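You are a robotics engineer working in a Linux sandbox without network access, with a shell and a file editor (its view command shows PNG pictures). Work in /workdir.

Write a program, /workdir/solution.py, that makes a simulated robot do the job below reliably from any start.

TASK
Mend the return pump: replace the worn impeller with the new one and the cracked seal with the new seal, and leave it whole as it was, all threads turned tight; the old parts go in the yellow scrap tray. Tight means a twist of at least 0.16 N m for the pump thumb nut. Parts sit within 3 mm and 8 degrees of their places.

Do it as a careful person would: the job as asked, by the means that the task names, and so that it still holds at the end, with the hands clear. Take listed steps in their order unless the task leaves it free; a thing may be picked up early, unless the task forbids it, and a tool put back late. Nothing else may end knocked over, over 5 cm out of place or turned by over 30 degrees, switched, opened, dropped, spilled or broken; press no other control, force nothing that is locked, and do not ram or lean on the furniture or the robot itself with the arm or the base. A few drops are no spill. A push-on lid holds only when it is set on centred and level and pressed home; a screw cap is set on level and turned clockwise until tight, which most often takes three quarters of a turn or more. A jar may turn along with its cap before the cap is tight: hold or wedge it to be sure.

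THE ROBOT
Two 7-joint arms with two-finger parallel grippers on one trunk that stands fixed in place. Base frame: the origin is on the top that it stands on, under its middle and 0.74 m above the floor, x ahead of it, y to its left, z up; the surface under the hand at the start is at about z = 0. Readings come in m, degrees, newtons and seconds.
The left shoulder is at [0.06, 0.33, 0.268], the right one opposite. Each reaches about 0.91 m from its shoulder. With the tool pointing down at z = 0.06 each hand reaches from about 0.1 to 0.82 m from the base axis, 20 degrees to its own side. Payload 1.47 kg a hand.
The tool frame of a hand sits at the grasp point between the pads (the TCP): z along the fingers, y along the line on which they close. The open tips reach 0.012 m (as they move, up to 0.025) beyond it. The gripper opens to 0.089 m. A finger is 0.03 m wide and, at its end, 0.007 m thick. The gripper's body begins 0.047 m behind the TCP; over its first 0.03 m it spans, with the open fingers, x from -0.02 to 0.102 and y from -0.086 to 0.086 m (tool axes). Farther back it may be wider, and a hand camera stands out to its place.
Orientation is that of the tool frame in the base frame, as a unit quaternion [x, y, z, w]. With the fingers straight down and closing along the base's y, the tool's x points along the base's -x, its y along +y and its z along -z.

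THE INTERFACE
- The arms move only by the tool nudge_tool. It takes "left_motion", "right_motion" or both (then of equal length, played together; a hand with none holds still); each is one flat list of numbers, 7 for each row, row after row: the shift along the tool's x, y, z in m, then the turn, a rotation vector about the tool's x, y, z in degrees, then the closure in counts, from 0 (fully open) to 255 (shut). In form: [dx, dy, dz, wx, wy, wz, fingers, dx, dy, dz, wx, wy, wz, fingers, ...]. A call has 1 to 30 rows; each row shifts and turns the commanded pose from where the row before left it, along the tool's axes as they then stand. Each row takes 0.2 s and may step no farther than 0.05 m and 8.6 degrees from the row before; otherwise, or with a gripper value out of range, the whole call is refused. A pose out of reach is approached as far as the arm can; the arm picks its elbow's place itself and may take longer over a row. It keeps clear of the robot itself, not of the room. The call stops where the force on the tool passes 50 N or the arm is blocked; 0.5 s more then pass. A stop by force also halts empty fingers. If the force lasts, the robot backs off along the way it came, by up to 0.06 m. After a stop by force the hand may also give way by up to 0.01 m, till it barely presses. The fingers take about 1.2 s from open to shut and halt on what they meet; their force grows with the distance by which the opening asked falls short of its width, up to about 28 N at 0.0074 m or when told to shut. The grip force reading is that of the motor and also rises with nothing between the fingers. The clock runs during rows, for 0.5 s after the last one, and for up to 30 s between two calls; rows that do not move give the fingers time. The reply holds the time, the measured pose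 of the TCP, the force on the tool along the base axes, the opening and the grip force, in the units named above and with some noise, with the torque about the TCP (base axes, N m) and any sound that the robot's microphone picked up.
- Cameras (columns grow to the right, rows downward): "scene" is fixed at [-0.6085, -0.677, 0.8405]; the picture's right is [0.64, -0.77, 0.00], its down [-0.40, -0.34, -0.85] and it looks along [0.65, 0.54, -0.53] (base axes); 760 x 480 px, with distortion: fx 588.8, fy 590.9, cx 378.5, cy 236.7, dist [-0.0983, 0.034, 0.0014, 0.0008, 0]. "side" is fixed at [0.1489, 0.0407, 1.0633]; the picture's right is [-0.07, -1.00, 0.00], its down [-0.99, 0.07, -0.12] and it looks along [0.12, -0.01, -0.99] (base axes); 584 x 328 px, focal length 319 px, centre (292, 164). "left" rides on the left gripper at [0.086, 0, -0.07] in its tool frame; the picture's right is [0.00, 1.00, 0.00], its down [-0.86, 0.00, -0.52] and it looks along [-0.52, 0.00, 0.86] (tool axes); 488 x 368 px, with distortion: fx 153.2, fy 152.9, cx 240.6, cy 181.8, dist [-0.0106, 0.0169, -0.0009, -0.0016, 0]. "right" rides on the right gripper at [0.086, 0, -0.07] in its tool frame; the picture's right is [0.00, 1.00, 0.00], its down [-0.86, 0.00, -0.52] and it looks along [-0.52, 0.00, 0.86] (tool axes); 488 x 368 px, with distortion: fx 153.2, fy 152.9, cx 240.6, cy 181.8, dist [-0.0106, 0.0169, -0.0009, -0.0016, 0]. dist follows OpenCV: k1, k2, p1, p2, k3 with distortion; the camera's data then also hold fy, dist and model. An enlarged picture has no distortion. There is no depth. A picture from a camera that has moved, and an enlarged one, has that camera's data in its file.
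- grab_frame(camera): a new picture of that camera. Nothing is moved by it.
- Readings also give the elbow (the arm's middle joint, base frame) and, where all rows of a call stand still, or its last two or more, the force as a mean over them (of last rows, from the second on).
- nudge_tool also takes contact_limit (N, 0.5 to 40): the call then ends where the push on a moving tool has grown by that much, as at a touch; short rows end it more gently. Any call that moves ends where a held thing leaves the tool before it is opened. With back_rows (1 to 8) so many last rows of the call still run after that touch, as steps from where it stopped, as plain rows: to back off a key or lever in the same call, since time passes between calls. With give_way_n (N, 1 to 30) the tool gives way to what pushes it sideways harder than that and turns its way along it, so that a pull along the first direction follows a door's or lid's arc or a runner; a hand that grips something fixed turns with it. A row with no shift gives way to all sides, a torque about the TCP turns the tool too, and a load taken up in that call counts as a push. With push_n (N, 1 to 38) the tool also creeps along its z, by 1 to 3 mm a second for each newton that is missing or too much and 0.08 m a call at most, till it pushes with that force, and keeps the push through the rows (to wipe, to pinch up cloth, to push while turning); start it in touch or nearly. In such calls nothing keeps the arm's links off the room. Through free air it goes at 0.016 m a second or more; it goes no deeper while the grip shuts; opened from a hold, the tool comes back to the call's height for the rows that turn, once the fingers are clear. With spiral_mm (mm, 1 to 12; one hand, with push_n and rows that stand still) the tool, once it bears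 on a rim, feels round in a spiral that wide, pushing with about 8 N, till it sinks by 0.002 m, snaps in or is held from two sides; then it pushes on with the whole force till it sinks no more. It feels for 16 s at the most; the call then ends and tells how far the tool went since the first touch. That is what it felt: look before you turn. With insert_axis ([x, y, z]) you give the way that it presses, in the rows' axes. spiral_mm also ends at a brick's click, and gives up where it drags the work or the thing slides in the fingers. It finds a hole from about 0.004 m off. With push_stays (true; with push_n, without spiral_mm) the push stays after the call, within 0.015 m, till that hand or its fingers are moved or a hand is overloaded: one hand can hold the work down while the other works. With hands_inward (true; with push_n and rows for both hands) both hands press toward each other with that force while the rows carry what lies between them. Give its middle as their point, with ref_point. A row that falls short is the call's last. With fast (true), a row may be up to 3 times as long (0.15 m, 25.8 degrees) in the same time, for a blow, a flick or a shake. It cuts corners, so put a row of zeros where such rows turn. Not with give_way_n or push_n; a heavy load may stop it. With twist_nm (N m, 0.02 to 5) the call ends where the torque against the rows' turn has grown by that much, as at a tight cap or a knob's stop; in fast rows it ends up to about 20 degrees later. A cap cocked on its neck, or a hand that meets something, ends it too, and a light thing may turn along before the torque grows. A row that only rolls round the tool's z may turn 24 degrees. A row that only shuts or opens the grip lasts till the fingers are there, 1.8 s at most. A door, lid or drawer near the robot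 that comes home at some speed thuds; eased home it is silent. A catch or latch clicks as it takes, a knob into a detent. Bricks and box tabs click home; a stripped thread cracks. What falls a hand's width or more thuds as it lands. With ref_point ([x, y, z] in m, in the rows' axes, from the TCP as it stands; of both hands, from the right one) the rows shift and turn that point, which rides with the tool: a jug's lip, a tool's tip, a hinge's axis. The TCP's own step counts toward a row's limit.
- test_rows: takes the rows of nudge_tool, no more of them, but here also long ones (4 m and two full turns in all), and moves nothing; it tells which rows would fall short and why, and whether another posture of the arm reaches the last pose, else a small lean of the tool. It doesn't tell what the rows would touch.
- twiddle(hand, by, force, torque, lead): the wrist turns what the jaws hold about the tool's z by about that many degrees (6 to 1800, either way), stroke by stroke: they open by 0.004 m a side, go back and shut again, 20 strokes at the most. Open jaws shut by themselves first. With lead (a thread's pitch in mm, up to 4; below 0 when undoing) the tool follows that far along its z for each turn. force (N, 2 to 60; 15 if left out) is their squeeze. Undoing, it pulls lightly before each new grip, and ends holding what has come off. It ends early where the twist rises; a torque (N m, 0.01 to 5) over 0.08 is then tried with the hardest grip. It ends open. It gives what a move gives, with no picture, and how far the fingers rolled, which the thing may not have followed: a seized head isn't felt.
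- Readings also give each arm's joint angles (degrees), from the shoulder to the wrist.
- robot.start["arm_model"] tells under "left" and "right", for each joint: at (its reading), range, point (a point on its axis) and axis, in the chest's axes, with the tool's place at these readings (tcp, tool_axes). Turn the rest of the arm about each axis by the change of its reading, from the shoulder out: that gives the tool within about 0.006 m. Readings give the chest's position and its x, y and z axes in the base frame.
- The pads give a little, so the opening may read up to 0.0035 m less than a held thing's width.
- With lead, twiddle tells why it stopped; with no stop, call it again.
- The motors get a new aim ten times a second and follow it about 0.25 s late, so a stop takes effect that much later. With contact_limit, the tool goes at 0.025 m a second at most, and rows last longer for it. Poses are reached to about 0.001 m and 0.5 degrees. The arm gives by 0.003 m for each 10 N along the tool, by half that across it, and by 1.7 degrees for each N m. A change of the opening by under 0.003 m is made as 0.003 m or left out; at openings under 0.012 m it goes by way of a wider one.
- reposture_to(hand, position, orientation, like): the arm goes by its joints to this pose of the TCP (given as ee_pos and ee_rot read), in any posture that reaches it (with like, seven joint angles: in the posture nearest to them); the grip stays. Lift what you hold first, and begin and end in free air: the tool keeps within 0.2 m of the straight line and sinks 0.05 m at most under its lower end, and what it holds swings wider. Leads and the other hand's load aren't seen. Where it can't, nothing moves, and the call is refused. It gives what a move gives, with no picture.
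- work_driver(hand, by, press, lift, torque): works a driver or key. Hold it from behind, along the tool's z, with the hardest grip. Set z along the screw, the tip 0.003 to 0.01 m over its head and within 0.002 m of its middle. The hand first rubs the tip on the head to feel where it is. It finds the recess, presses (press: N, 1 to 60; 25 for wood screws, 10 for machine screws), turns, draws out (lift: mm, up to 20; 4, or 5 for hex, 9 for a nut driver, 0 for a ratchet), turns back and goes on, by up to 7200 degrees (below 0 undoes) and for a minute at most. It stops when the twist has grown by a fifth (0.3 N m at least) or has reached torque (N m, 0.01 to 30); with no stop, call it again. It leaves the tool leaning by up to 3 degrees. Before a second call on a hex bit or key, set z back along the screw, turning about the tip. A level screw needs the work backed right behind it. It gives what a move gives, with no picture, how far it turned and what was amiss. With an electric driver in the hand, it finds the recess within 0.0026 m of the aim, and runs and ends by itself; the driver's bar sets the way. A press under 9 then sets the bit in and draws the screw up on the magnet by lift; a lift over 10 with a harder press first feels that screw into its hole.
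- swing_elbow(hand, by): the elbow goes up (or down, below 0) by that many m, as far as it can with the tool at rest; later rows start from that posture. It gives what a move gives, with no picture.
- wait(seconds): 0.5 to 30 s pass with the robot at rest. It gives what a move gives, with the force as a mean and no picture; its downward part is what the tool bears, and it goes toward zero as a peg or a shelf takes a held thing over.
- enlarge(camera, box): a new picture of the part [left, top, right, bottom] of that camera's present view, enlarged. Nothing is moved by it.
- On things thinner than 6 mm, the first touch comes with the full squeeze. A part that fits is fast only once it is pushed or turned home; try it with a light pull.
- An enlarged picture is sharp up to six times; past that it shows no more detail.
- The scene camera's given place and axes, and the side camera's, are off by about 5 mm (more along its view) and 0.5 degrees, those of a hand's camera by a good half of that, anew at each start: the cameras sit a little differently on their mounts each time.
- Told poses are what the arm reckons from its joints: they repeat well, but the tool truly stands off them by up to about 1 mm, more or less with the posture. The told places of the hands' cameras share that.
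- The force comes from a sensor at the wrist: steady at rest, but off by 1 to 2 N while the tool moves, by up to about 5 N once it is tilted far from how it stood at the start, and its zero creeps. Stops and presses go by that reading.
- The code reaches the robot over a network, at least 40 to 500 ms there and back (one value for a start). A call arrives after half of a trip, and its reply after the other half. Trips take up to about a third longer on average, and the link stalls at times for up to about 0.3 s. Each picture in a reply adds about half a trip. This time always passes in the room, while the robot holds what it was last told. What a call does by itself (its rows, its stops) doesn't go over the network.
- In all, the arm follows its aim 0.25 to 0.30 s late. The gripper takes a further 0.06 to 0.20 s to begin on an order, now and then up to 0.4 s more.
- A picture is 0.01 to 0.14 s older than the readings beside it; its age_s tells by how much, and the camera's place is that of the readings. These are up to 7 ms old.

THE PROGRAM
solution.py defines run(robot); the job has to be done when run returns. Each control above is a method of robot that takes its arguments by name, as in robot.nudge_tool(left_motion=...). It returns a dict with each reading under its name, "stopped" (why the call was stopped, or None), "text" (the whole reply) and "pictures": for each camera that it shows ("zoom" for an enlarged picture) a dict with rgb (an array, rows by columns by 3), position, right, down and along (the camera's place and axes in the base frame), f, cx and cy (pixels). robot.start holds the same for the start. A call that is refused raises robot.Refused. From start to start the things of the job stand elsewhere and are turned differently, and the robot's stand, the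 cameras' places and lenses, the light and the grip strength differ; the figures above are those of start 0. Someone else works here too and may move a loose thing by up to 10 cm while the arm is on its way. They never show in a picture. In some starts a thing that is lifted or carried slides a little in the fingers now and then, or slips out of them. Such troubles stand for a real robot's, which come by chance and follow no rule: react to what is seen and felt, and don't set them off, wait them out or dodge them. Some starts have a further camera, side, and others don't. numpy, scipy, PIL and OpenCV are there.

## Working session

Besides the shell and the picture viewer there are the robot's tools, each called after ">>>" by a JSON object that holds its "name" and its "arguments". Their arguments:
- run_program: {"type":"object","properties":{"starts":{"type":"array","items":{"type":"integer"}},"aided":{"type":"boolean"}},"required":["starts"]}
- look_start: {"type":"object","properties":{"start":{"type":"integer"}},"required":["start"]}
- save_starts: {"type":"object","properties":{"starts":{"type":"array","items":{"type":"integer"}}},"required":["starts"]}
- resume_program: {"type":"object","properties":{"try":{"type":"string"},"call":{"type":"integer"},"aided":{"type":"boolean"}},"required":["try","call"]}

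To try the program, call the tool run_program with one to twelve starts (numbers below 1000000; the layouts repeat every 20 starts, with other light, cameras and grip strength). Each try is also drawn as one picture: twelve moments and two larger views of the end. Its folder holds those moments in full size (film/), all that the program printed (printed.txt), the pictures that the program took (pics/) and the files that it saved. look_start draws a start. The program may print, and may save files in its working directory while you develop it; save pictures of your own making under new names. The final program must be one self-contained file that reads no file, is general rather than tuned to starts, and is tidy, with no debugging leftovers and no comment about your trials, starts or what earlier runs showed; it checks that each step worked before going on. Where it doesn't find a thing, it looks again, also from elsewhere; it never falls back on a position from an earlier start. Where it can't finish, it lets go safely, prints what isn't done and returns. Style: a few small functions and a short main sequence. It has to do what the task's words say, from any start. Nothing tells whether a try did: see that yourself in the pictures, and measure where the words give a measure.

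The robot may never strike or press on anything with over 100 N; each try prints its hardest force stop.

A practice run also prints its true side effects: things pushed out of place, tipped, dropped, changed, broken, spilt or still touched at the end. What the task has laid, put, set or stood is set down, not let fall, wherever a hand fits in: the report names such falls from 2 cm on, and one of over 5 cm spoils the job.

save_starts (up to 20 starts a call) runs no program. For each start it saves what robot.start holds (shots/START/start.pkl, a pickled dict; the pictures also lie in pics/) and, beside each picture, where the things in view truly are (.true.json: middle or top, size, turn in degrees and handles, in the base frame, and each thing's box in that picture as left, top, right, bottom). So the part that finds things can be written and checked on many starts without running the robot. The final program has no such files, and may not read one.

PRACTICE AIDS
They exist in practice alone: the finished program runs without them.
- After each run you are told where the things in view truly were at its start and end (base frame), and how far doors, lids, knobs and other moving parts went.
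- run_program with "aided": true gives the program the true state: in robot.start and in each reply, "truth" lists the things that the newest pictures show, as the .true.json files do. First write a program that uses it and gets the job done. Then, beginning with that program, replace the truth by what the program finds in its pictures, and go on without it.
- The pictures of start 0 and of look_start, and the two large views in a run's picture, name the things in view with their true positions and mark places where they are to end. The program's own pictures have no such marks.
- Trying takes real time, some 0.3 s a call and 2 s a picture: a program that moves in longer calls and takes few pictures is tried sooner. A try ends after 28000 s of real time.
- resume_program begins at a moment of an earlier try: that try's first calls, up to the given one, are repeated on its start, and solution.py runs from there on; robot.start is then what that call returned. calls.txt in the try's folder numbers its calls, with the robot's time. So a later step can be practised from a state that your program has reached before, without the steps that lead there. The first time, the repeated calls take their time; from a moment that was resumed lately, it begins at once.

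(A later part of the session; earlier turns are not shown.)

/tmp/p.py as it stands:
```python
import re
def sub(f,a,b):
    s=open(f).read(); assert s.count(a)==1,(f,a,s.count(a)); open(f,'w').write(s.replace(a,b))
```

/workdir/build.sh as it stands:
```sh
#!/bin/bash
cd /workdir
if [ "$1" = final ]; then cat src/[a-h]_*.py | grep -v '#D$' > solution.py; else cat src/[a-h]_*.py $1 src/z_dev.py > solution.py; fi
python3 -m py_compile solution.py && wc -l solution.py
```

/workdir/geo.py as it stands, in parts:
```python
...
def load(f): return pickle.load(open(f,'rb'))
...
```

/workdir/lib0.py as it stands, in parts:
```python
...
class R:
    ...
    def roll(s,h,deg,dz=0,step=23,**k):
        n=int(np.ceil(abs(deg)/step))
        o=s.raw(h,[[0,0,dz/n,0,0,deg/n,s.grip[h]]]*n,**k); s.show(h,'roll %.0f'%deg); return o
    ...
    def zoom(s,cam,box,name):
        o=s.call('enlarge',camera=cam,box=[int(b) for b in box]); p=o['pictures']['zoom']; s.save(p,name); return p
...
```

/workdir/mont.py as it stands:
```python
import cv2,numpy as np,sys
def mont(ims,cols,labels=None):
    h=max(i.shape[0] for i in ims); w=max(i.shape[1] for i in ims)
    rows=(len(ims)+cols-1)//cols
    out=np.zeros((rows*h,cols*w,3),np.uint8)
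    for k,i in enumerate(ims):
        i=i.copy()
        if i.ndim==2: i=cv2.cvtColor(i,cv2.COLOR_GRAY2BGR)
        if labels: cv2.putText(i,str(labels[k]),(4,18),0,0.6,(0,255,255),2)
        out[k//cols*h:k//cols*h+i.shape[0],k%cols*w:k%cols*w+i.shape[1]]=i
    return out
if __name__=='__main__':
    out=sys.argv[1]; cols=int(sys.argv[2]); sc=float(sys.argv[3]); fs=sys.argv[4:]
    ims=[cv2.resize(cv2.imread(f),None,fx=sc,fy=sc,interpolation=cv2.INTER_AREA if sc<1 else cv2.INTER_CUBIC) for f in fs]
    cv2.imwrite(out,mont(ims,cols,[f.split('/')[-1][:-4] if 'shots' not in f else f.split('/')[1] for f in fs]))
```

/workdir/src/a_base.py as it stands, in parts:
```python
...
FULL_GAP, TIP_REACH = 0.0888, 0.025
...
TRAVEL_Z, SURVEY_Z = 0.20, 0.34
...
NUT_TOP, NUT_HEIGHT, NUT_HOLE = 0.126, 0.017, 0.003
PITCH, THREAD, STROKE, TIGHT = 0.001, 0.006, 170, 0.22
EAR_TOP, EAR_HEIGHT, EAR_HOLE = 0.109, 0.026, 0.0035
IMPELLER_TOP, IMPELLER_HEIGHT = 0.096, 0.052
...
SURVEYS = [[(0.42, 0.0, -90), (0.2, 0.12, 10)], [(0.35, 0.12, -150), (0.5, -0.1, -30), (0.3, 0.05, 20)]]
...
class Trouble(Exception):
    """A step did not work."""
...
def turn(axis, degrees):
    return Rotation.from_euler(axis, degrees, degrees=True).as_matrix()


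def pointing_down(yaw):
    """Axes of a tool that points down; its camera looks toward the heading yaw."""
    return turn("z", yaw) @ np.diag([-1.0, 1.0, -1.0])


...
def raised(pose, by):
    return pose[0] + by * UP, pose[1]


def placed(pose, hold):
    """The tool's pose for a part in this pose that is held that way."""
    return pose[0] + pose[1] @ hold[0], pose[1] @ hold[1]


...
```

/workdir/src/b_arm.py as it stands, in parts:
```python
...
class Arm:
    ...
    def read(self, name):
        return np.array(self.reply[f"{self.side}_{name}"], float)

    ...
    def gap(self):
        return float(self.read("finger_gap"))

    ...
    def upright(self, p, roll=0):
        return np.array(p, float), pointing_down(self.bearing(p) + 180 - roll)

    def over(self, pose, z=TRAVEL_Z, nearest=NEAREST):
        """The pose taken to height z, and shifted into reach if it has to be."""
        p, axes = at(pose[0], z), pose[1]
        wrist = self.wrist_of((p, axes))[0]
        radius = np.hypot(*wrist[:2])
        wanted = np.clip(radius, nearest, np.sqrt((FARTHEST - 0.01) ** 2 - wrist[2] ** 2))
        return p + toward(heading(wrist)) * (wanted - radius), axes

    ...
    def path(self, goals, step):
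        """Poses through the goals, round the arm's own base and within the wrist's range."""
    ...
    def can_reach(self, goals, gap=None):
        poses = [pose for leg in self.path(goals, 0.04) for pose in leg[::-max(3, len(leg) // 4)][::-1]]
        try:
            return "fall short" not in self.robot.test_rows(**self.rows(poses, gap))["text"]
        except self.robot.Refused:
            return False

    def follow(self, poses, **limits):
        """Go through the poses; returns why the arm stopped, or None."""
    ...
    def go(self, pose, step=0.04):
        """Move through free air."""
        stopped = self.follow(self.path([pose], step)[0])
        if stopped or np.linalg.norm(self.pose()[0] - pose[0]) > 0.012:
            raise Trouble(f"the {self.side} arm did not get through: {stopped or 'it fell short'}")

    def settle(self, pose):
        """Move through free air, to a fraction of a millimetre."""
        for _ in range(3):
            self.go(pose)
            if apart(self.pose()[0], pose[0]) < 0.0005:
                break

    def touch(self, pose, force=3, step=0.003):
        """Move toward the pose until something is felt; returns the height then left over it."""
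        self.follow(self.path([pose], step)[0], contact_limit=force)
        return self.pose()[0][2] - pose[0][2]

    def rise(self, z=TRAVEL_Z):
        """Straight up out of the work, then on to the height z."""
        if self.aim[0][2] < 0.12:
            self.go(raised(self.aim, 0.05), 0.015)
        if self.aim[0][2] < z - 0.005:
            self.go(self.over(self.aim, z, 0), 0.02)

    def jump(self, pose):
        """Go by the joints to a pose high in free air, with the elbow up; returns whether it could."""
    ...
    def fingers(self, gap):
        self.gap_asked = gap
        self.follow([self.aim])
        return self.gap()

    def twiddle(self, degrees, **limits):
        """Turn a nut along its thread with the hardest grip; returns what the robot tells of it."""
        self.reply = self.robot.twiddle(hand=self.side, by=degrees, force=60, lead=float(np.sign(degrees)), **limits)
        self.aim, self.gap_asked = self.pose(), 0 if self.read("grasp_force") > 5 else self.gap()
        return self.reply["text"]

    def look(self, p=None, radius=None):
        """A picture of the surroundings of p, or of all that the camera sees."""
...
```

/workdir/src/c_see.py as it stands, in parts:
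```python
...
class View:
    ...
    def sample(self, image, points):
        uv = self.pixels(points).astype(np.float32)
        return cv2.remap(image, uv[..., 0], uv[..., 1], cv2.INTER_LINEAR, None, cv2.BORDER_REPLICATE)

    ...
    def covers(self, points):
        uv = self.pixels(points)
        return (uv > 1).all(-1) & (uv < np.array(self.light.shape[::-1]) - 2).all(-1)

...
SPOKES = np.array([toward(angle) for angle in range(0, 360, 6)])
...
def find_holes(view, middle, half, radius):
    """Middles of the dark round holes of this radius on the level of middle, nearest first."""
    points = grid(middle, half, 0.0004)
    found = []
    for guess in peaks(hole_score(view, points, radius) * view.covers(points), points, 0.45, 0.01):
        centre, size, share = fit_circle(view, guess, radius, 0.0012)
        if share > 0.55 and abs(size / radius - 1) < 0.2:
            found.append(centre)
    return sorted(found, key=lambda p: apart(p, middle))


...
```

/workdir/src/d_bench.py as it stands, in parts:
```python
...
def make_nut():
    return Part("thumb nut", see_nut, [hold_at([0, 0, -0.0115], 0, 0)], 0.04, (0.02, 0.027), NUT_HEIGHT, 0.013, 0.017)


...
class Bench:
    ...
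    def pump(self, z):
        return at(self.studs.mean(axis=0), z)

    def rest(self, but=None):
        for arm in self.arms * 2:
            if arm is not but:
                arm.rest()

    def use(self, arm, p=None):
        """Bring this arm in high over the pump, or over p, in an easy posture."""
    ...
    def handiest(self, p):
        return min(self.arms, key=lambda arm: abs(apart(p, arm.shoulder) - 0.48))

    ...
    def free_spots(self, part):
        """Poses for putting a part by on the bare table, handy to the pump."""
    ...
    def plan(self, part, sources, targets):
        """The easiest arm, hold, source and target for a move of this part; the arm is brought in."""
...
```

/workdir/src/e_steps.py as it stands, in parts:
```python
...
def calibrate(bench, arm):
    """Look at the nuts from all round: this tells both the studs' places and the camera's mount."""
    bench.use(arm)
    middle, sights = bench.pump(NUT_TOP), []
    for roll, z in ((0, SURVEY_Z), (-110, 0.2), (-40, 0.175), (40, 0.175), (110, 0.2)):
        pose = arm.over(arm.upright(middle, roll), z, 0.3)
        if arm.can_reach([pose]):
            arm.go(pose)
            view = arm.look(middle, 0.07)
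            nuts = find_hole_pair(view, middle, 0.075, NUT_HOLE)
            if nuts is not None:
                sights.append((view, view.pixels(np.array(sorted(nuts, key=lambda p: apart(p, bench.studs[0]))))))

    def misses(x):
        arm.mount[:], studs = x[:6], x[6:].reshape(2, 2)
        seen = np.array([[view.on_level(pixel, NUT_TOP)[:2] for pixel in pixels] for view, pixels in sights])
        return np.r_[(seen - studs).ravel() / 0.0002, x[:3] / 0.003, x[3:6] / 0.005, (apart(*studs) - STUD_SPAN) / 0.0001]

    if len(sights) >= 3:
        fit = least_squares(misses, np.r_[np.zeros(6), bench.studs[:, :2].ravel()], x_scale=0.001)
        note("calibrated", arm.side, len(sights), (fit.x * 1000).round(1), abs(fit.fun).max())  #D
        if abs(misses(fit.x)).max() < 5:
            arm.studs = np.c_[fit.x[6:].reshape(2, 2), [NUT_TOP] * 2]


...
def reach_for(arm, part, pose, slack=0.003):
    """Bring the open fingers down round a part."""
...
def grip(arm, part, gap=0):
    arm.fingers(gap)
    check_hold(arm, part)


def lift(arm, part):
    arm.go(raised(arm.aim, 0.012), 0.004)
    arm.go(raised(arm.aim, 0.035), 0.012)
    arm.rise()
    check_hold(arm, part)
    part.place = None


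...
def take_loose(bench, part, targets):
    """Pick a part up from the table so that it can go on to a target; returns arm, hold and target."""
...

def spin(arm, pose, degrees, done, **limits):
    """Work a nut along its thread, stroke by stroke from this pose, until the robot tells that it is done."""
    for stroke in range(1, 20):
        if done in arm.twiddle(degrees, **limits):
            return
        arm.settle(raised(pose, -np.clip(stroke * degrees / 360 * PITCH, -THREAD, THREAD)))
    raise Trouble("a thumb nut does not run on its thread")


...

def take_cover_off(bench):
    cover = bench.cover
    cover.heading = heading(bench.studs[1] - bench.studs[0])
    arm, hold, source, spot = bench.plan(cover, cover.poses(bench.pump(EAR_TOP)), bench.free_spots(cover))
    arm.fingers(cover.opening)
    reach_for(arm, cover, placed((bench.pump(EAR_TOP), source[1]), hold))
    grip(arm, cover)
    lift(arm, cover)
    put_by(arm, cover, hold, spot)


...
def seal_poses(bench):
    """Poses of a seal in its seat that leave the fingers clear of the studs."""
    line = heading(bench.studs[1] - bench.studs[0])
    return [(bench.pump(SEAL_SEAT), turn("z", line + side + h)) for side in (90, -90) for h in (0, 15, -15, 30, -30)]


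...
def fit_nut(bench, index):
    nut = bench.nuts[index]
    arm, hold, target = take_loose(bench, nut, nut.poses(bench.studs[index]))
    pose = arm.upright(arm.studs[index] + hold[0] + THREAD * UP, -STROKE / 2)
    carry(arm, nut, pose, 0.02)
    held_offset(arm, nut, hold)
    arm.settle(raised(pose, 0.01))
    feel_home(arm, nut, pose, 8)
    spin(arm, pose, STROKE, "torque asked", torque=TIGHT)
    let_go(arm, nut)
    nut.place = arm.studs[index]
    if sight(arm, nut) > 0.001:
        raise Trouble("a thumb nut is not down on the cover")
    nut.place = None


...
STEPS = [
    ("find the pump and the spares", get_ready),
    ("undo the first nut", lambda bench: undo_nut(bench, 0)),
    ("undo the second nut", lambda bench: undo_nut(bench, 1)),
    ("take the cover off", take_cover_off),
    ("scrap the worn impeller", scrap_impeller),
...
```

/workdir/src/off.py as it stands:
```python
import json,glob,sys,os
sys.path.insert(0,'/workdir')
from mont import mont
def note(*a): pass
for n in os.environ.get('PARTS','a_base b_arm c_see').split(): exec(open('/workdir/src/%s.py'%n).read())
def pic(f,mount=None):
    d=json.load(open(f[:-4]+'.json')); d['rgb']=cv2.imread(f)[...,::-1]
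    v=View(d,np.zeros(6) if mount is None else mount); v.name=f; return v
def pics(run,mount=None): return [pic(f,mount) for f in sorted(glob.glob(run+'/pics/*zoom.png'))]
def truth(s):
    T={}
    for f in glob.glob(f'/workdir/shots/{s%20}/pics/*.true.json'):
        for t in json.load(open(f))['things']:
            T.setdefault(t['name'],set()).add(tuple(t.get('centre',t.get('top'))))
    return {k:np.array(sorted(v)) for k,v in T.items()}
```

```bash
cd /workdir; cat > /tmp/e.py <<'E'
exec(open('/tmp/p.py').read())
sub('src/c_see.py','''        if share > 0.55 and abs(size / radius - 1) < 0.2:
''','''        face = view.sample(view.light, centre + SPOKES[None] * 1.8 * radius)
        if share > 0.55 and abs(size / radius - 1) < 0.2 and np.ptp(np.percentile(face, [5, 95])) < 0.5:
''')
sub('src/c_see.py','''"""Middles of the dark round holes of this radius on the level of middle, nearest first."""''','''"""Middles of the dark round holes of this radius in even faces on the level of middle, nearest first."""''')
sub('src/e_steps.py','''bench.studs[:, :2].ravel()], x_scale=0.001)''','''bench.studs[:, :2].ravel()], x_scale=0.001, loss="soft_l1")''')
sub('src/e_steps.py','''        if abs(misses(fit.x)).max() < 5:''','''        if np.sum(abs(misses(fit.x)) > 4) <= 2 * (len(sights) > 3):''')
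s=open('src/e_steps.py').read()
a=s.index('def spin('); b=s.index('def take_cover_off')
s=s[:a]+'''def roll(arm, degrees, **limits):
    """Turn the hand about its fingers; returns why it stopped, or None."""
    p, axes = arm.aim
    return arm.follow([(p, axes @ turn("z", a)) for a in np.linspace(0, degrees, 11)[1:]], **limits)


def along_thread(pose, degrees):
    return raised(pose, -np.clip(degrees / 360 * PITCH, -THREAD, THREAD))


def run_nut_up(arm, nut, pose):
    """Undo a nut stroke by stroke, until it follows a light pull."""
    for turned in -STROKE * np.arange(1, 16):
        grip(arm, nut)
        roll(arm, -STROKE)
        if turned < -THREAD / PITCH * 360 and arm.touch(raised(arm.aim, 0.008), 6) > -0.002:
            return
        arm.fingers(nut.opening)
        roll(arm, STROKE)
        arm.settle(along_thread(pose, turned))
    raise Trouble("a thumb nut does not come off")


def run_nut_down(arm, nut, pose):
    """Run a nut most of the way down in quick strokes, then tighten it with a feel for the twist."""
    for turned in STROKE * np.arange(1, 18):
        grip(arm, nut)
        if turned < 1800:
            if roll(arm, STROKE, twist_nm=TIGHT / 2):
                raise Trouble("a thumb nut binds on its thread")
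        elif "torque asked" in arm.twiddle(STROKE, torque=TIGHT):
            return
        arm.fingers(nut.opening)
        roll(arm, -STROKE)
        arm.settle(along_thread(pose, turned))
    raise Trouble("a thumb nut does not come tight")


def undo_nut(bench, index):
    nut = bench.nuts[index]
    arm, hold, source, spot = bench.plan(nut, nut.poses(bench.studs[index]), bench.free_spots(nut))
    arm.fingers(nut.opening)
    pose = arm.upright(arm.studs[index] + hold[0], STROKE / 2)
    reach_for(arm, nut, pose)
    run_nut_up(arm, nut, pose)
    lift(arm, nut)
    put_by(arm, nut, hold, spot)


'''+s[b:]
s=s.replace('''    spin(arm, pose, STROKE, "torque asked", torque=TIGHT)
''','''    run_nut_down(arm, nut, pose)
''')
open('src/e_steps.py','w').write(s)
sub('src/a_base.py','0.001, 0.006, 170, 0.22','0.001, 0.006, 220, 0.22')
sub('src/d_bench.py','0, 0)], 0.04, (0.02','0, 0)], 0.031, (0.02')
E
python3 /tmp/e.py
cat > src/t_drop.py <<'E'


# ---- drop test
_rng = np.random.default_rng(int(abs(_time_seed) * 1e6) % 100000) if "_time_seed" in globals() else np.random.default_rng()
def _drop(arm, part, pose):
    poses = arm.path([arm.over(pose)], 0.025)[0]
    k = int(_rng.uniform(0.0, 0.9) * len(poses))
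    pre = poses[:k + 4][-30:]
    if len(poses[:k + 4]) > 30: arm.follow(poses[:k + 4 - 30])
    rows = arm.rows(pre); key = arm.side + "_motion"
    for i in range(max(0, len(pre) - 4), len(pre)): rows[key][7 * i + 6] = 255 * (1 - (arm.gap() + 0.02) / FULL_GAP)
    arm.gap_asked = arm.gap() + 0.02
    arm.reply = arm.robot.nudge_tool(**rows); arm.aim = arm.pose()
    note("DROP", part.name, arm.aim[0].round(3))
    arm.robot.wait(seconds=3); arm.robot.grab_frame(camera=arm.side)
    part.place = None
def put_by(arm, part, hold, spot): _drop(arm, part, placed(spot, hold))
def set_down(arm, part, pose, slack): _drop(arm, part, pose)
def drop_new(bench, part, targets):
    arm, hold, target = take_loose(bench, part, targets)
    _drop(arm, part, placed(target, hold))
def look_all(bench):
    import json
    robot = bench.arms[0].robot; things = {}
    note("SURVEY2")
    for arm in bench.arms[::-1]:
        bench.rest(but=arm); arm.rise(SURVEY_Z - 0.04); arm.fingers(FULL_GAP)
        for x, y, yaw in SURVEYS[0]:
            if arm.jump((np.array([x, y * arm.sign, SURVEY_Z]), pointing_down(yaw * arm.sign))):
                arm.look()
                for t in robot.grab_frame(camera=arm.side)["truth"]:
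                    if "centre" in t: things[t["name"], tuple(np.round(t["centre"], 2))] = t
    json.dump(list(things.values()), open("things.json", "w"))
    json.dump({a.side: a.mount.tolist() for a in bench.arms}, open("mounts.json", "w"))
    for (name, _), t in things.items():
        if not any(w in name for w in ("nut", "cover", "impeller", "seal")): continue
        p = np.array(t["centre"]); note("FELL", name, p, t.get("tilt"))
        if p[2] < -0.02: continue
        arm = bench.handiest(p)
        try:
            bench.use(arm, p)
            for r in (-100, 0, 100):
                pose = arm.over(arm.upright(p, r), 0.2, 0.3)
                if arm.can_reach([pose]):
                    arm.go(pose); arm.look(p, 0.07); note("CLOSE", name, p.tolist(), arm.side)
        except Trouble as e: note("no look", e)
def _try(step):
    def f(bench):
        try: step(bench)
        except Trouble as e:
            note("TROUBLE", e)
            for arm in bench.arms:
                if not arm.resting: arm.fingers(max(0.03, arm.gap() + 0.005)); arm.rise()
    return f
STEPS[6:] = [("s", lambda b: drop_new(b, b.new_seal, seal_poses(b))), ("i", lambda b: drop_new(b, b.new_impeller, b.new_impeller.poses(b.pump(IMPELLER_TOP)))), ("look", look_all)]
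STEPS[1:] = [(n, _try(s)) for n, s in STEPS[1:]]
E
./build.sh src/t_drop.py; grep -n "stopped" runs/028_start12/log.txt | head -2 | cut -c1-100
```

```text
1216 solution.py
55:87 twi l t 239.1 [0.2097, -0.1283, 0.1471] F [-0.4, 0.4, -0.5] gap 0.0248 27.8 q [48, 8, 24, 122,
64:91 nud l t 243.3 [0.2095, -0.1285, 0.1423] F [-0.7, 0.3, -0.3] gap 0.0248 28.0 q [48, 9, 24, 122,
```

>>> {"name": "run_program", "arguments": {"starts": [1,4,8], "aided": true}}

```text
start 1: the program ran to its end; ended at 561 s after 391 calls; force stops 0; side effects: svc seal old was dropped, not set down; svc impeller old was dropped, not set down; worn impeller was let fall 13 cm into its place; cracked seal was let fall 17 cm into its place; picture: runs/030_start1/film.png
truly, at the start (base frame, m): new seal middle [0.309, -0.259, 0.02], turned -97.0 degrees; new impeller middle [0.35, 0.09, 0.026], turned 89.0 degrees; pump cover middle [0.197, 0.07, 0.108], turned -90.0 degrees; pump thumb nut middle [0.21, 0.118, 0.118], turned -90.0 degrees; pump thumb nut middle [0.21, 0.022, 0.118], turned -90.0 degrees; svc scrap top [0.276, 0.318, 0.004], turned -128.0 degrees; pump leaflet middle [0.573, -0.006, 0.133], turned -95.0 degrees; yellow scrap tray middle [0.276, 0.318, 0.015], turned -128.0 degrees; spares board middle [0.313, -0.219, 0.016], turned -97.0 degrees
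truly, at the end (base frame, m): new seal middle [0.309, -0.257, 0.02], turned -65.0 degrees; new impeller middle [0.342, 0.111, 0.016], turned -120.0 degrees; pump cover middle [0.306, -0.002, 0.025], turned -77.0 degrees; pump thumb nut middle [0.403, 0.163, 0.011], turned 118.0 degrees; pump thumb nut middle [0.434, -0.074, 0.009], turned -151.0 degrees; worn impeller middle [0.373, 0.183, 0.015], turned 175.0 degrees; cracked seal middle [0.34, 0.209, 0.003], turned 121.0 degrees; svc scrap top [0.276, 0.318, 0.004], turned -128.0 degrees
done

start 4: the program ran to its end; ended at 531 s after 373 calls; force stops 0; side effects: svc seal old on the floor; svc impeller old was dropped, not set down; svc seal old was dropped, not set down; worn impeller was let fall 12 cm into its place; picture: runs/030_start4/film.png
truly, at the start (base frame, m): new seal middle [0.189, -0.268, 0.02], turned -117.0 degrees; new impeller middle [0.236, 0.048, 0.026], turned 102.0 degrees; pump cover middle [0.147, 0.07, 0.108], turned -90.0 degrees; pump thumb nut middle [0.16, 0.118, 0.118], turned -90.0 degrees; pump thumb nut middle [0.16, 0.022, 0.118], turned -90.0 degrees; svc scrap top [0.221, 0.317, 0.004], turned -69.0 degrees; pump leaflet middle [0.476, 0.083, 0.133], turned -87.0 degrees; yellow scrap tray middle [0.221, 0.317, 0.015], turned -69.0 degrees
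truly, at the end (base frame, m): new seal middle [0.132, -0.099, 0.027], turned -94.0 degrees; new impeller middle [0.359, 0.027, 0.016], turned -162.0 degrees; pump cover middle [0.29, -0.015, 0.021], turned -132.0 degrees; pump thumb nut middle [0.287, 0.136, 0.012], turned -138.0 degrees; pump thumb nut middle [0.283, -0.061, 0.012], turned 95.0 degrees; worn impeller middle [0.267, 0.281, 0.03], turned -3.0 degrees; svc scrap top [0.224, 0.318, 0.004], turned -67.0 degrees
done

start 8: the program ran to its end; ended at 581 s after 396 calls; force stops 0; side effects: svc seal old was dropped, not set down; svc impeller old was dropped, not set down; worn impeller was let fall 13 cm into its place; cracked seal was let fall 14 cm into its place; picture: runs/030_start8/film.png
truly, at the start (base frame, m): new seal middle [0.265, -0.296, 0.02], turned -70.0 degrees; new impeller middle [0.275, -0.44, 0.026], turned 136.0 degrees; pump cover middle [0.147, -0.08, 0.108], turned -90.0 degrees; pump thumb nut middle [0.16, -0.032, 0.118], turned -90.0 degrees; pump thumb nut middle [0.16, -0.128, 0.118], turned -90.0 degrees; cracked seal middle [0.16, -0.08, 0.081], turned -90.0 degrees; svc scrap top [0.217, 0.097, 0.004], turned -102.0 degrees; pump leaflet middle [0.452, -0.002, 0.133], turned -85.0 degrees; spares board middle [0.251, -0.258, 0.016], turned -70.0 degrees; yellow scrap tray middle [0.217, 0.097, 0.015], turned -102.0 degrees
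truly, at the end (base frame, m): new seal middle [0.256, -0.305, 0.02], turned -78.0 degrees; new impeller middle [0.314, -0.193, 0.016], turned -43.0 degrees; pump cover middle [0.225, 0.09, 0.049], turned 25.0 degrees; pump thumb nut middle [0.308, 0.083, 0.012], turned 105.0 degrees; pump thumb nut middle [0.251, -0.119, 0.009], turned -104.0 degrees; worn impeller middle [0.198, 0.032, 0.028], turned -144.0 degrees; cracked seal middle [0.326, 0.06, 0.014], turned 117.0 degrees; svc scrap top [0.218, 0.095, 0.004], turned -100.0 degrees
done
```

```bash
cd /workdir; for s in 1 4 8; do echo == $s; grep -E "^# (DROP|FELL|TROUBLE|no look|calib|STEP undo|STEP take|wall)" runs/030_start$s/log.txt | cut -c1-150; done; grep -v "^   T" runs/030_start1/log.txt | sed -n '/STEP undo the first/,/STEP undo the second/p' | cut -c1-170 | sed -n '10,22p;60,80p'
```

```text
== 1
# calibrated left 5 [ -1.7  -1.4   0.3   2.1   2.7   2.1 210.6  22.1 210.6 118.1] 2.1632159115896226
# calibrated right 5 [ -0.9   1.5  -1.6   4.5  -2.9  -1.3 208.9  22.8 209.4 118.8] 1.1494312173836174
# STEP undo the first nut after call 50
# DROP thumb nut [0.243 0.011 0.2  ]
# STEP undo the second nut after call 115
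# DROP thumb nut [0.268 0.053 0.2  ]
# STEP take the cover off after call 184
# DROP cover [ 0.371 -0.032  0.199]
# DROP worn impeller [0.253 0.205 0.199]
# DROP cracked seal [0.261 0.278 0.199]
# DROP new seal [ 0.294 -0.141  0.2  ]
# DROP new impeller [0.234 0.073 0.2  ]
# FELL new seal [ 0.309 -0.257  0.02 ] 0
# FELL new impeller [0.342 0.111 0.016] 76
# FELL pump cover [ 0.306 -0.002  0.025] 0
# FELL pump thumb nut [0.403 0.163 0.011] 49
# FELL pump thumb nut [ 0.434 -0.074  0.009] 0
# FELL worn impeller [0.373 0.183 0.015] 77
# FELL cracked seal [0.34  0.209 0.003] 180
# wall 459
== 4
# calibrated left 4 [  2.7  -0.8   1.6  -0.    2.1   0.6 160.7 117.4 160.   21.4] 2.8850043127110445
# calibrated right 5 [  2.1   1.3  -1.   -1.4   1.1   0.4 161.5 117.8 161.   21.8] 1.754591464757163
# STEP undo the first nut after call 50
# DROP thumb nut [0.298 0.136 0.2  ]
# STEP undo the second nut after call 120
# DROP thumb nut [ 0.267 -0.034  0.201]
# STEP take the cover off after call 185
# DROP cover [ 0.237 -0.024  0.2  ]
# DROP worn impeller [0.206 0.342 0.201]
# DROP cracked seal [0.231 0.299 0.2  ]
# TROUBLE the left arm did not get through: stopped in row 4 (left hand): the held thing left the tool; the commanded pose is now the measured one
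# TROUBLE the new impeller is not to be seen
# FELL new seal [ 0.132 -0.099  0.027] 90
# FELL new impeller [0.359 0.027 0.016] 76
# FELL pump cover [ 0.29  -0.015  0.021] 141
# FELL pump thumb nut [0.287 0.136 0.012] 90
# FELL pump thumb nut [ 0.283 -0.061  0.012] 90
# FELL worn impeller [0.267 0.281 0.03 ] 180
# wall 442
== 8
# calibrated left 5 [   2.8    3.8   -1.7   -1.1    2.5    0.9  159.9  -31.5  160.  -127.6] 1.6888931669192808
# calibrated right 5 [   0.3   -3.     6.7   -8.6   -0.4   -0.5  159.2  -31.9  158.8 -127.9] 2.2298490977023633
# STEP undo the first nut after call 48
# DROP thumb nut [ 0.217 -0.068  0.2  ]
# STEP undo the second nut after call 116
# DROP thumb nut [ 0.298 -0.128  0.201]
# STEP take the cover off after call 188
# DROP cover [0.253 0.09  0.2  ]
# DROP worn impeller [0.226 0.14  0.2  ]
# DROP cracked seal [ 0.204 -0.002  0.2  ]
# TROUBLE the new seal is not in the fingers
# DROP new impeller [ 0.219 -0.142  0.2  ]
# FELL new seal [ 0.256 -0.305  0.02 ] 0
# FELL new impeller [ 0.314 -0.193  0.016] 76
# FELL pump cover [0.225 0.09  0.049] 40
# FELL pump thumb nut [0.308 0.083 0.012] 90
# FELL pump thumb nut [ 0.251 -0.119  0.009] 0
# FELL worn impeller [0.198 0.032 0.028] 44
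# FELL cracked seal [0.326 0.06  0.014] 29
# wall 470
58 nud r t 73.8 [0.2093, 0.0233, 0.1578] F [-0.4, 0.0, 0.1] gap 0.0304 0.1 q [56, -11, 11, 141, 3, 50, 108]  
59 nud r t 74.6 [0.2091, 0.0232, 0.158] F [-0.4, -0.2, 0.0] gap 0.0304 0.0 q [56, -11, 11, 141, 3, 50, 108]  
60 nud r t 76.6 [0.2094, 0.0229, 0.1395] F [-0.1, 0.1, 0.2] gap 0.0304 0.0 q [56, -10, 12, 143, 2, 46, 108] {'contact_limit': 4} 
61 nud r t 77.9 [0.2092, 0.0227, 0.1394] F [-1.5, -1.9, 0.7] gap 0.0248 27.9 q [56, -10, 12, 143, 2, 46, 108]  
62 nud r t 80.7 [0.2107, 0.022, 0.1398] F [2.7, -4.7, 1.5] gap 0.0248 27.9 q [74, -9, -7, 143, -2, 46, -109]  
63 nud r t 82.4 [0.2107, 0.022, 0.1398] F [-0.5, -0.3, 0.3] gap 0.0308 0.1 q [74, -10, -7, 143, -2, 46, -109]  
64 nud r t 85.0 [0.2088, 0.0228, 0.1398] F [-0.1, 0.0, 0.4] gap 0.0308 0.1 q [56, -10, 11, 143, 2, 46, 109]  
65 nud r t 85.9 [0.2087, 0.0227, 0.1396] F [0.1, -0.2, 0.1] gap 0.0308 0.0 q [56, -9, 11, 143, 3, 47, 108]  
66 nud r t 87.3 [0.2088, 0.0229, 0.1396] F [0.3, 0.4, 0.4] gap 0.0245 27.5 q [56, -9, 11, 143, 3, 47, 108]  
67 nud r t 90.0 [0.2114, 0.0221, 0.1406] F [2.8, -2.9, 2.7] gap 0.0245 27.8 q [69, -9, -3, 142, -1, 47, -110]  
68 nud r t 91.8 [0.2115, 0.022, 0.1405] F [-0.3, -0.2, 0.4] gap 0.0316 0.1 q [69, -9, -3, 143, 0, 47, -110]  
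69 nud r t 94.5 [0.2092, 0.023, 0.1396] F [-0.3, 0.0, -0.2] gap 0.0316 0.1 q [47, -10, 20, 143, 5, 47, 106]  
70 nud r t 95.3 [0.2091, 0.0229, 0.1407] F [-0.2, 0.1, 0.0] gap 0.0316 0.2 q [47, -10, 20, 143, 5, 47, 106]  
108 nud r t 162.6 [0.2092, 0.0229, 0.1455] F [1.3, 0.8, 0.1] gap 0.0248 27.7 q [28, -13, 39, 142, 10, 48, 102]  
109 nud r t 165.2 [0.2106, 0.0222, 0.146] F [4.1, -2.5, 1.1] gap 0.0248 28.0 q [51, -10, 16, 142, 4, 48, -113]  
110 nud r t 166.5 [0.209, 0.0229, 0.1525] F [-0.2, -0.5, -0.4] gap 0.0248 27.9 q [51, -11, 16, 142, 4, 49, -113] {'contact_limit': 6} 
111 nud r t 167.9 [0.2088, 0.0226, 0.1658] F [0.1, -0.2, -0.4] gap 0.0248 28.2 q [51, -12, 16, 140, 4, 52, -113]  
112 nud r t 169.2 [0.2085, 0.0224, 0.2005] F [0.1, -0.6, -0.4] gap 0.0248 27.9 q [51, -16, 16, 137, 5, 58, -114]  
113 nud r t 170.8 [0.2433, 0.011, 0.1999] F [0.0, -0.4, -0.4] gap 0.0449 0.0 q [44, -14, 17, 136, 5, 58, -78]  ['heard: thud']
# DROP thumb nut [0.243 0.011 0.2  ]
114 wai r t 174.4 [0.2434, 0.0109, 0.2] F [-0.2, -0.4, -0.5] gap 0.0449 0.1 q [44, -14, 17, 136, 5, 58, -78] {'seconds': 3} 
115 pic right
# STEP undo the second nut after call 115
```

```bash
cd /workdir; grep -v "^   T [ysp]" runs/030_start4/log.txt | sed -n '/STEP s after/,/STEP look/p' | cut -c1-190 | head -40; grep -v "^   T [ysp]" runs/030_start8/log.txt | sed -n '/STEP s after/,/STEP i /p' | cut -c1-190 | tail -12
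cat > /tmp/a.py <<'E'
exec(open('src/off.py').read())
ims=[]
for s in (1,4,8):
    n=sum(1 for l in open(f'runs/030_start{s}/log.txt') if l.startswith('# CLOSE'))
    L=[l.split('[')[0][8:] for l in open(f'runs/030_start{s}/log.txt') if l.startswith('# CLOSE')]
    F=sorted(glob.glob(f'runs/030_start{s}/pics/*zoom.png'))[-n:]
    last=None
    for i,(f,l) in enumerate(zip(F,L)):
        if i%3==1: ims.append(cv2.resize(cv2.imread(f),None,fx=.5,fy=.5,interpolation=cv2.INTER_AREA))
cv2.imwrite('v/a.png',mont(ims,6))
E
python3 /tmp/a.py
```

```text
# STEP s after call 255
256 nud r t 375.0 [0.2305, 0.2986, 0.2987] F [-0.1, 0.3, -0.3] gap 0.0316 0.1 q [76, 32, 0, 63, -4, 79, 55]  
257 rep r t 377.6 [0.4956, -0.125, 0.8488] F [-0.1, -1.3, 0.6] gap 0.0316 0.0 q [38, -2, -12, 46, -1, 66, 0]  
258 rep l t 380.0 [0.189, -0.0055, 0.34] F [0.7, 0.0, -0.8] gap 0.0888 0.1 q [66, -23, 2, 121, 1, 82, -1]  
259 test left ok
260 test left ok
# plan new seal left 6.7 tests 2 [(array([ 0.203, -0.255,  0.044]), -29, 7, 0.0), (array([0.184, 0.063, 0.104]), 45, 7, 6.27)]
261 nud l t 381.9 [0.1891, -0.006, 0.3399] F [0.6, 0.5, -0.6] gap 0.018 0.1 q [66, -23, 2, 121, 1, 82, -1]  
262 nud l t 384.1 [0.204, -0.2554, 0.2007] F [0.8, 0.6, 0.1] gap 0.018 0.1 q [68, 24, 8, 90, 3, 62, 28]  
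263 pic left
# sight new seal [ 0.1879 -0.269   0.018 ] None
264 nud l t 385.4 [0.205, -0.2512, 0.091] F [0.6, 0.4, -0.2] gap 0.018 0.0 q [69, 31, 6, 99, 4, 47, 26]  
265 pic left
# sight new seal [ 0.1872 -0.2689  0.0187] None
266 nud l t 386.5 [0.2043, -0.2513, 0.0594] F [0.8, 0.5, -0.4] gap 0.018 0.0 q [69, 34, 6, 100, 4, 43, 26]  
267 nud l t 387.3 [0.2043, -0.2512, 0.0594] F [0.6, 0.4, -0.3] gap 0.018 0.0 q [69, 34, 6, 100, 4, 43, 26]  
268 nud l t 388.1 [0.2044, -0.2514, 0.0608] F [0.8, 0.5, -0.7] gap 0.018 0.1 q [69, 34, 6, 100, 4, 43, 26]  
269 nud l t 390.1 [0.2041, -0.2524, 0.0435] F [1.0, 0.2, 1.7] gap 0.018 0.0 q [70, 36, 6, 100, 4, 41, 26] {'contact_limit': 4} 
   T new seal [0.189, -0.268, 0.019] -117.0 0
270 nud l t 391.3 [0.2044, -0.2522, 0.0431] F [1.7, -0.8, 1.7] gap 0.0104 28.1 q [69, 36, 6, 100, 4, 41, 26]  
   T new seal [0.189, -0.269, 0.02] -117.0 1
271 nud l t 392.7 [0.2044, -0.2517, 0.0542] F [0.9, 0.5, -0.4] gap 0.0104 27.9 q [69, 35, 6, 100, 4, 43, 26]  
   T new seal [0.189, -0.268, 0.031] -117.0 1
272 nud l t 393.9 [0.2041, -0.2515, 0.0887] F [0.9, 0.4, -0.5] gap 0.0104 27.7 q [69, 31, 6, 99, 4, 47, 26]  
   T new seal [0.188, -0.268, 0.065] -117.0 1
273 nud l t 395.3 [0.2039, -0.252, 0.1393] F [0.8, 0.3, -0.5] gap 0.0 21.6 q [69, 27, 7, 96, 4, 53, 27]  ['stopped in row 4 (left hand): the held thing left the tool; the commanded pose is n
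   T new seal [0.136, -0.117, 0.027] 93.0 77
# TROUBLE the left arm did not get through: stopped in row 4 (left hand): the held thing left the tool; the commanded pose is now the measured one
274 nud l t 396.7 [0.2039, -0.252, 0.1393] F [0.8, 0.3, -0.4] gap 0.03 0.1 q [69, 27, 6, 96, 4, 53, 27]  
   T new seal [0.132, -0.099, 0.027] -94.0 90
275 nud l t 398.1 [0.2042, -0.2515, 0.1995] F [0.9, 0.4, -0.7] gap 0.03 0.1 q [68, 24, 7, 91, 4, 62, 28]  
# STEP i after call 275
276 nud l t 399.9 [0.2045, -0.2515, 0.3003] F [0.8, 0.2, -0.5] gap 0.03 0.1 q [68, 22, 8, 77, 3, 77, 29]  
277 rep l t 401.6 [0.1897, -0.0054, 0.3399] F [1.0, 0.3, -0.4] gap 0.03 0.0 q [67, -23, 2, 121, 1, 82, -1]  
278 test left ok
279 test left ok
# plan new impeller left 1.94 tests 2 [(array([0.24 , 0.041, 0.067]), -24, 15, 0.14), (array([0.162, 0.063, 0.111]), 5, 15, 1.46)]
280 nud l t 403.0 [0.1896, -0.0063, 0.3399] F [0.7, 0.3, -0.3] gap 0.05 0.0 q [67, -23, 2, 121, 1, 82, -1]  
281 nud l t 405.0 [0.2398, 0.0411, 0.2002] F [0.5, 0.7, -0.5] gap 0.05 0.0 q [56, -12, -2, 133, 6, 73, 22]  
282 pic left
# sight new seal [ 0.2644 -0.296   0.0197] None
272 nud l t 402.7 [0.2761, -0.2752, 0.0593] F [0.0, 0.3, -0.3] gap 0.0175 0.1 q [70, 41, -2, 87, 10, 48, 33]  
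273 nud l t 404.6 [0.2764, -0.2755, 0.044] F [0.0, 0.1, 0.3] gap 0.0175 0.1 q [70, 43, -2, 88, 10, 46, 33] {'contact_limit': 4} 
274 nud l t 406.0 [0.2774, -0.2756, 0.0459] F [0.9, 0.4, 2.8] gap 0.0 21.9 q [70, 43, -2, 88, 10, 46, 33]  
   T new seal [0.26, -0.298, 0.02] -78.0 0
# TROUBLE the new seal is not in the fingers
275 nud l t 407.4 [0.2765, -0.2751, 0.0439] F [0.2, 0.3, 0.5] gap 0.03 0.0 q [70, 43, -2, 88, 10, 45, 33]  
   T new seal [0.256, -0.305, 0.021] -78.0 6
276 nud l t 409.7 [0.2764, -0.2749, 0.0932] F [-0.2, 0.3, 0.2] gap 0.03 0.0 q [70, 38, -2, 87, 9, 51, 34]  
   T new seal [0.256, -0.305, 0.02] -78.0 0
277 nud l t 411.5 [0.276, -0.2746, 0.1997] F [0.4, -0.3, 0.1] gap 0.03 0.1 q [70, 32, -2, 79, 7, 65, 36]  
# STEP i after call 277
```

View /workdir/v/a.png

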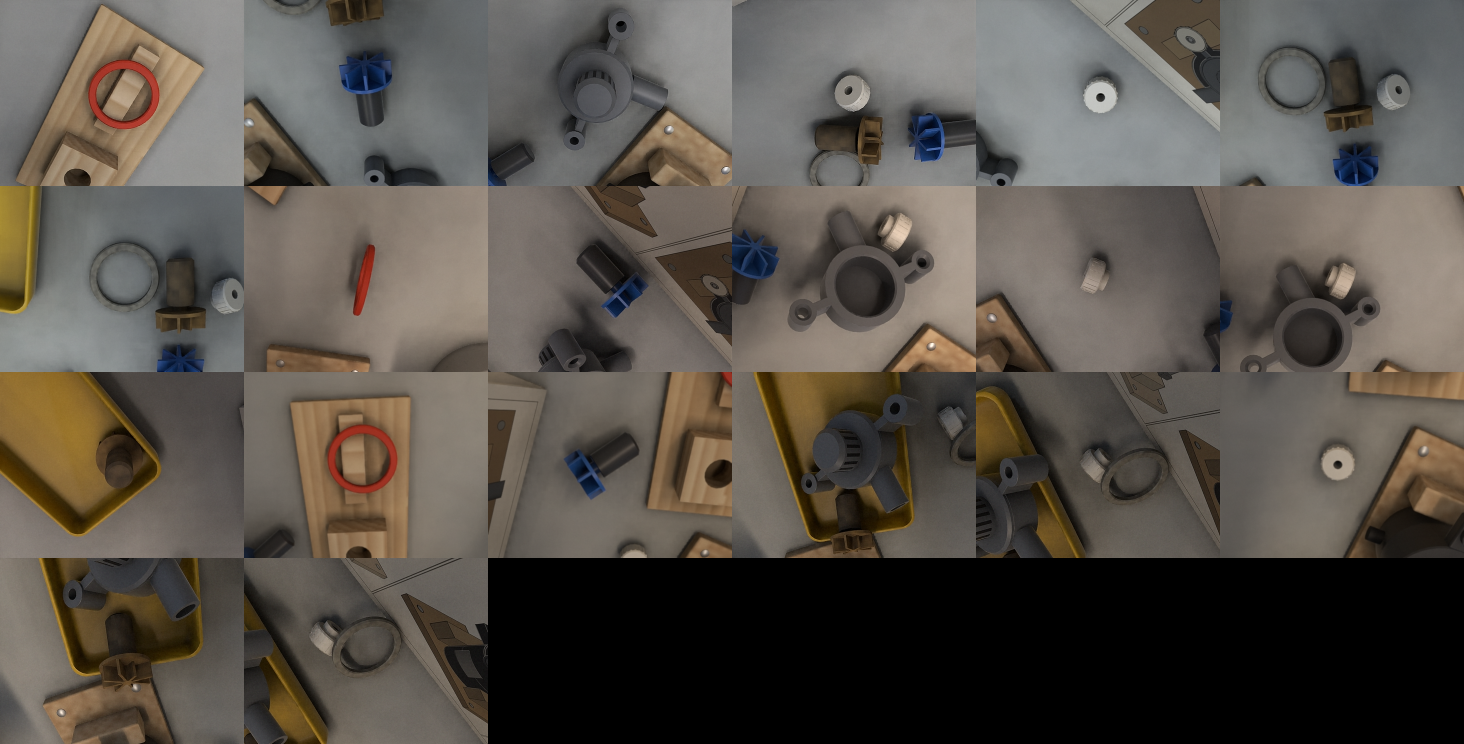

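```bash
cd /workdir; cat > /tmp/a.py <<'E'
exec(open('src/off.py').read())
ims=[]
for s,p in ((8,[0.265,-0.296,0.02]),(1,[0.309,-0.259,0.02])):
    p=np.array(p)
    V=[v for v in pics(f'runs/030_start{s}') if v.covers(p) and v.f/np.linalg.norm(v.place-p)>1500]
    print([v.name[-12:] for v in V])
    ims+=[cv2.imread(v.name) for v in V[-4:]]
cv2.imwrite('v/a.png',mont([cv2.resize(i,None,fx=.8,fy=.8) for i in ims],4))
E
python3 /tmp/a.py
```

```text
['310_zoom.png', '312_zoom.png', '363_zoom.png', '366_zoom.png', '369_zoom.png']
['299_zoom.png', '302_zoom.png', '357_zoom.png', '360_zoom.png', '363_zoom.png']
```

View /workdir/v/a.png

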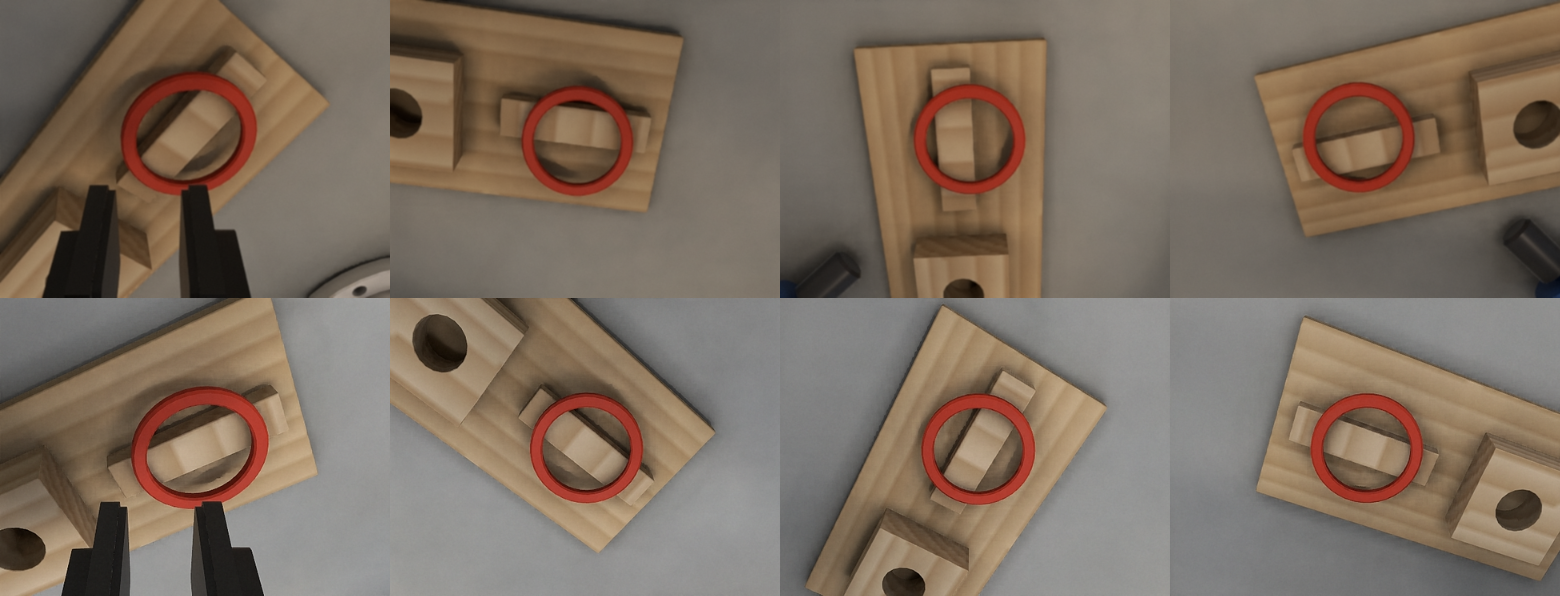

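```bash
cd /workdir; python3 -c "
import json
for t in json.load(open('runs/030_start1/things.json')): print({k:t[k] for k in t if k not in ('box','camera')})
" | cut -c1-220 | head -9
cat >> src/off.py <<'E'
def closeups(run):
    L=[l for l in open(run+'/log.txt') if l.startswith('# CLOSE')]
    F=sorted(glob.glob(run+'/pics/*zoom.png'))[-len(L):]; M=json.load(open(run+'/mounts.json')); out={}
    for f,l in zip(F,L):
        out.setdefault((l.split('[')[0][8:-1],tuple(json.loads(l[l.index('['):l.index(']')+1]))),[]).append(pic(f,np.array(M[l.split()[-1]])))
    return out
E
cat > /tmp/a.py <<'E'
exec(open('src/off.py').read())
ims=[]
for s,n in ((1,'pump cover'),(4,'pump cover')):
    for (name,p),V in closeups(f'runs/030_start{s}').items():
        if name==n: ims+=[cv2.imread(v.name) for v in V]
cv2.imwrite('v/a.png',mont([np.clip(i*1.5,0,255).astype(np.uint8) for i in ims],3))
E
python3 /tmp/a.py
```

```text
{'name': 'new seal', 'centre': [0.309, -0.257, 0.02], 'size': [0.054, 0.054, 0.005], 'yaw': -65.0, 'tilt': 0, 'foot_top_z': [0.017, 0.022]}
{'name': 'new impeller', 'centre': [0.342, 0.111, 0.016], 'size': [0.038, 0.038, 0.052], 'yaw': -120.0, 'tilt': 76, 'foot_top_z': [-0.009, 0.041]}
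{'name': 'pump cover', 'centre': [0.306, -0.002, 0.025], 'size': [0.114, 0.084, 0.05], 'yaw': -77.0, 'tilt': 0, 'foot_top_z': [0.0, 0.05]}
{'name': 'pump thumb nut', 'centre': [0.403, 0.163, 0.011], 'size': [0.025, 0.024, 0.017], 'yaw': 118.0, 'tilt': 49, 'foot_top_z': [-0.006, 0.029]}
{'name': 'pump thumb nut', 'centre': [0.434, -0.074, 0.009], 'size': [0.025, 0.024, 0.017], 'yaw': -151.0, 'tilt': 0, 'foot_top_z': [0.0, 0.017]}
{'name': 'worn impeller', 'centre': [0.373, 0.183, 0.015], 'size': [0.038, 0.038, 0.052], 'yaw': 175.0, 'tilt': 77, 'foot_top_z': [-0.016, 0.047]}
{'name': 'cracked seal', 'centre': [0.34, 0.209, 0.003], 'size': [0.054, 0.054, 0.005], 'yaw': 121.0, 'tilt': 180, 'foot_top_z': [0.0, 0.005]}
{'name': 'pump leaflet', 'centre': [0.573, -0.006, 0.133], 'size': [0.42, 0.193, 0.265], 'yaw': -95.0, 'tilt': 0, 'foot_top_z': [0.0, 0.265]}
{'name': 'spares board', 'centre': [0.313, -0.219, 0.016], 'size': [0.17, 0.09, 0.032], 'yaw': -97.0, 'tilt': 0, 'foot_top_z': [0.0, 0.032]}
```

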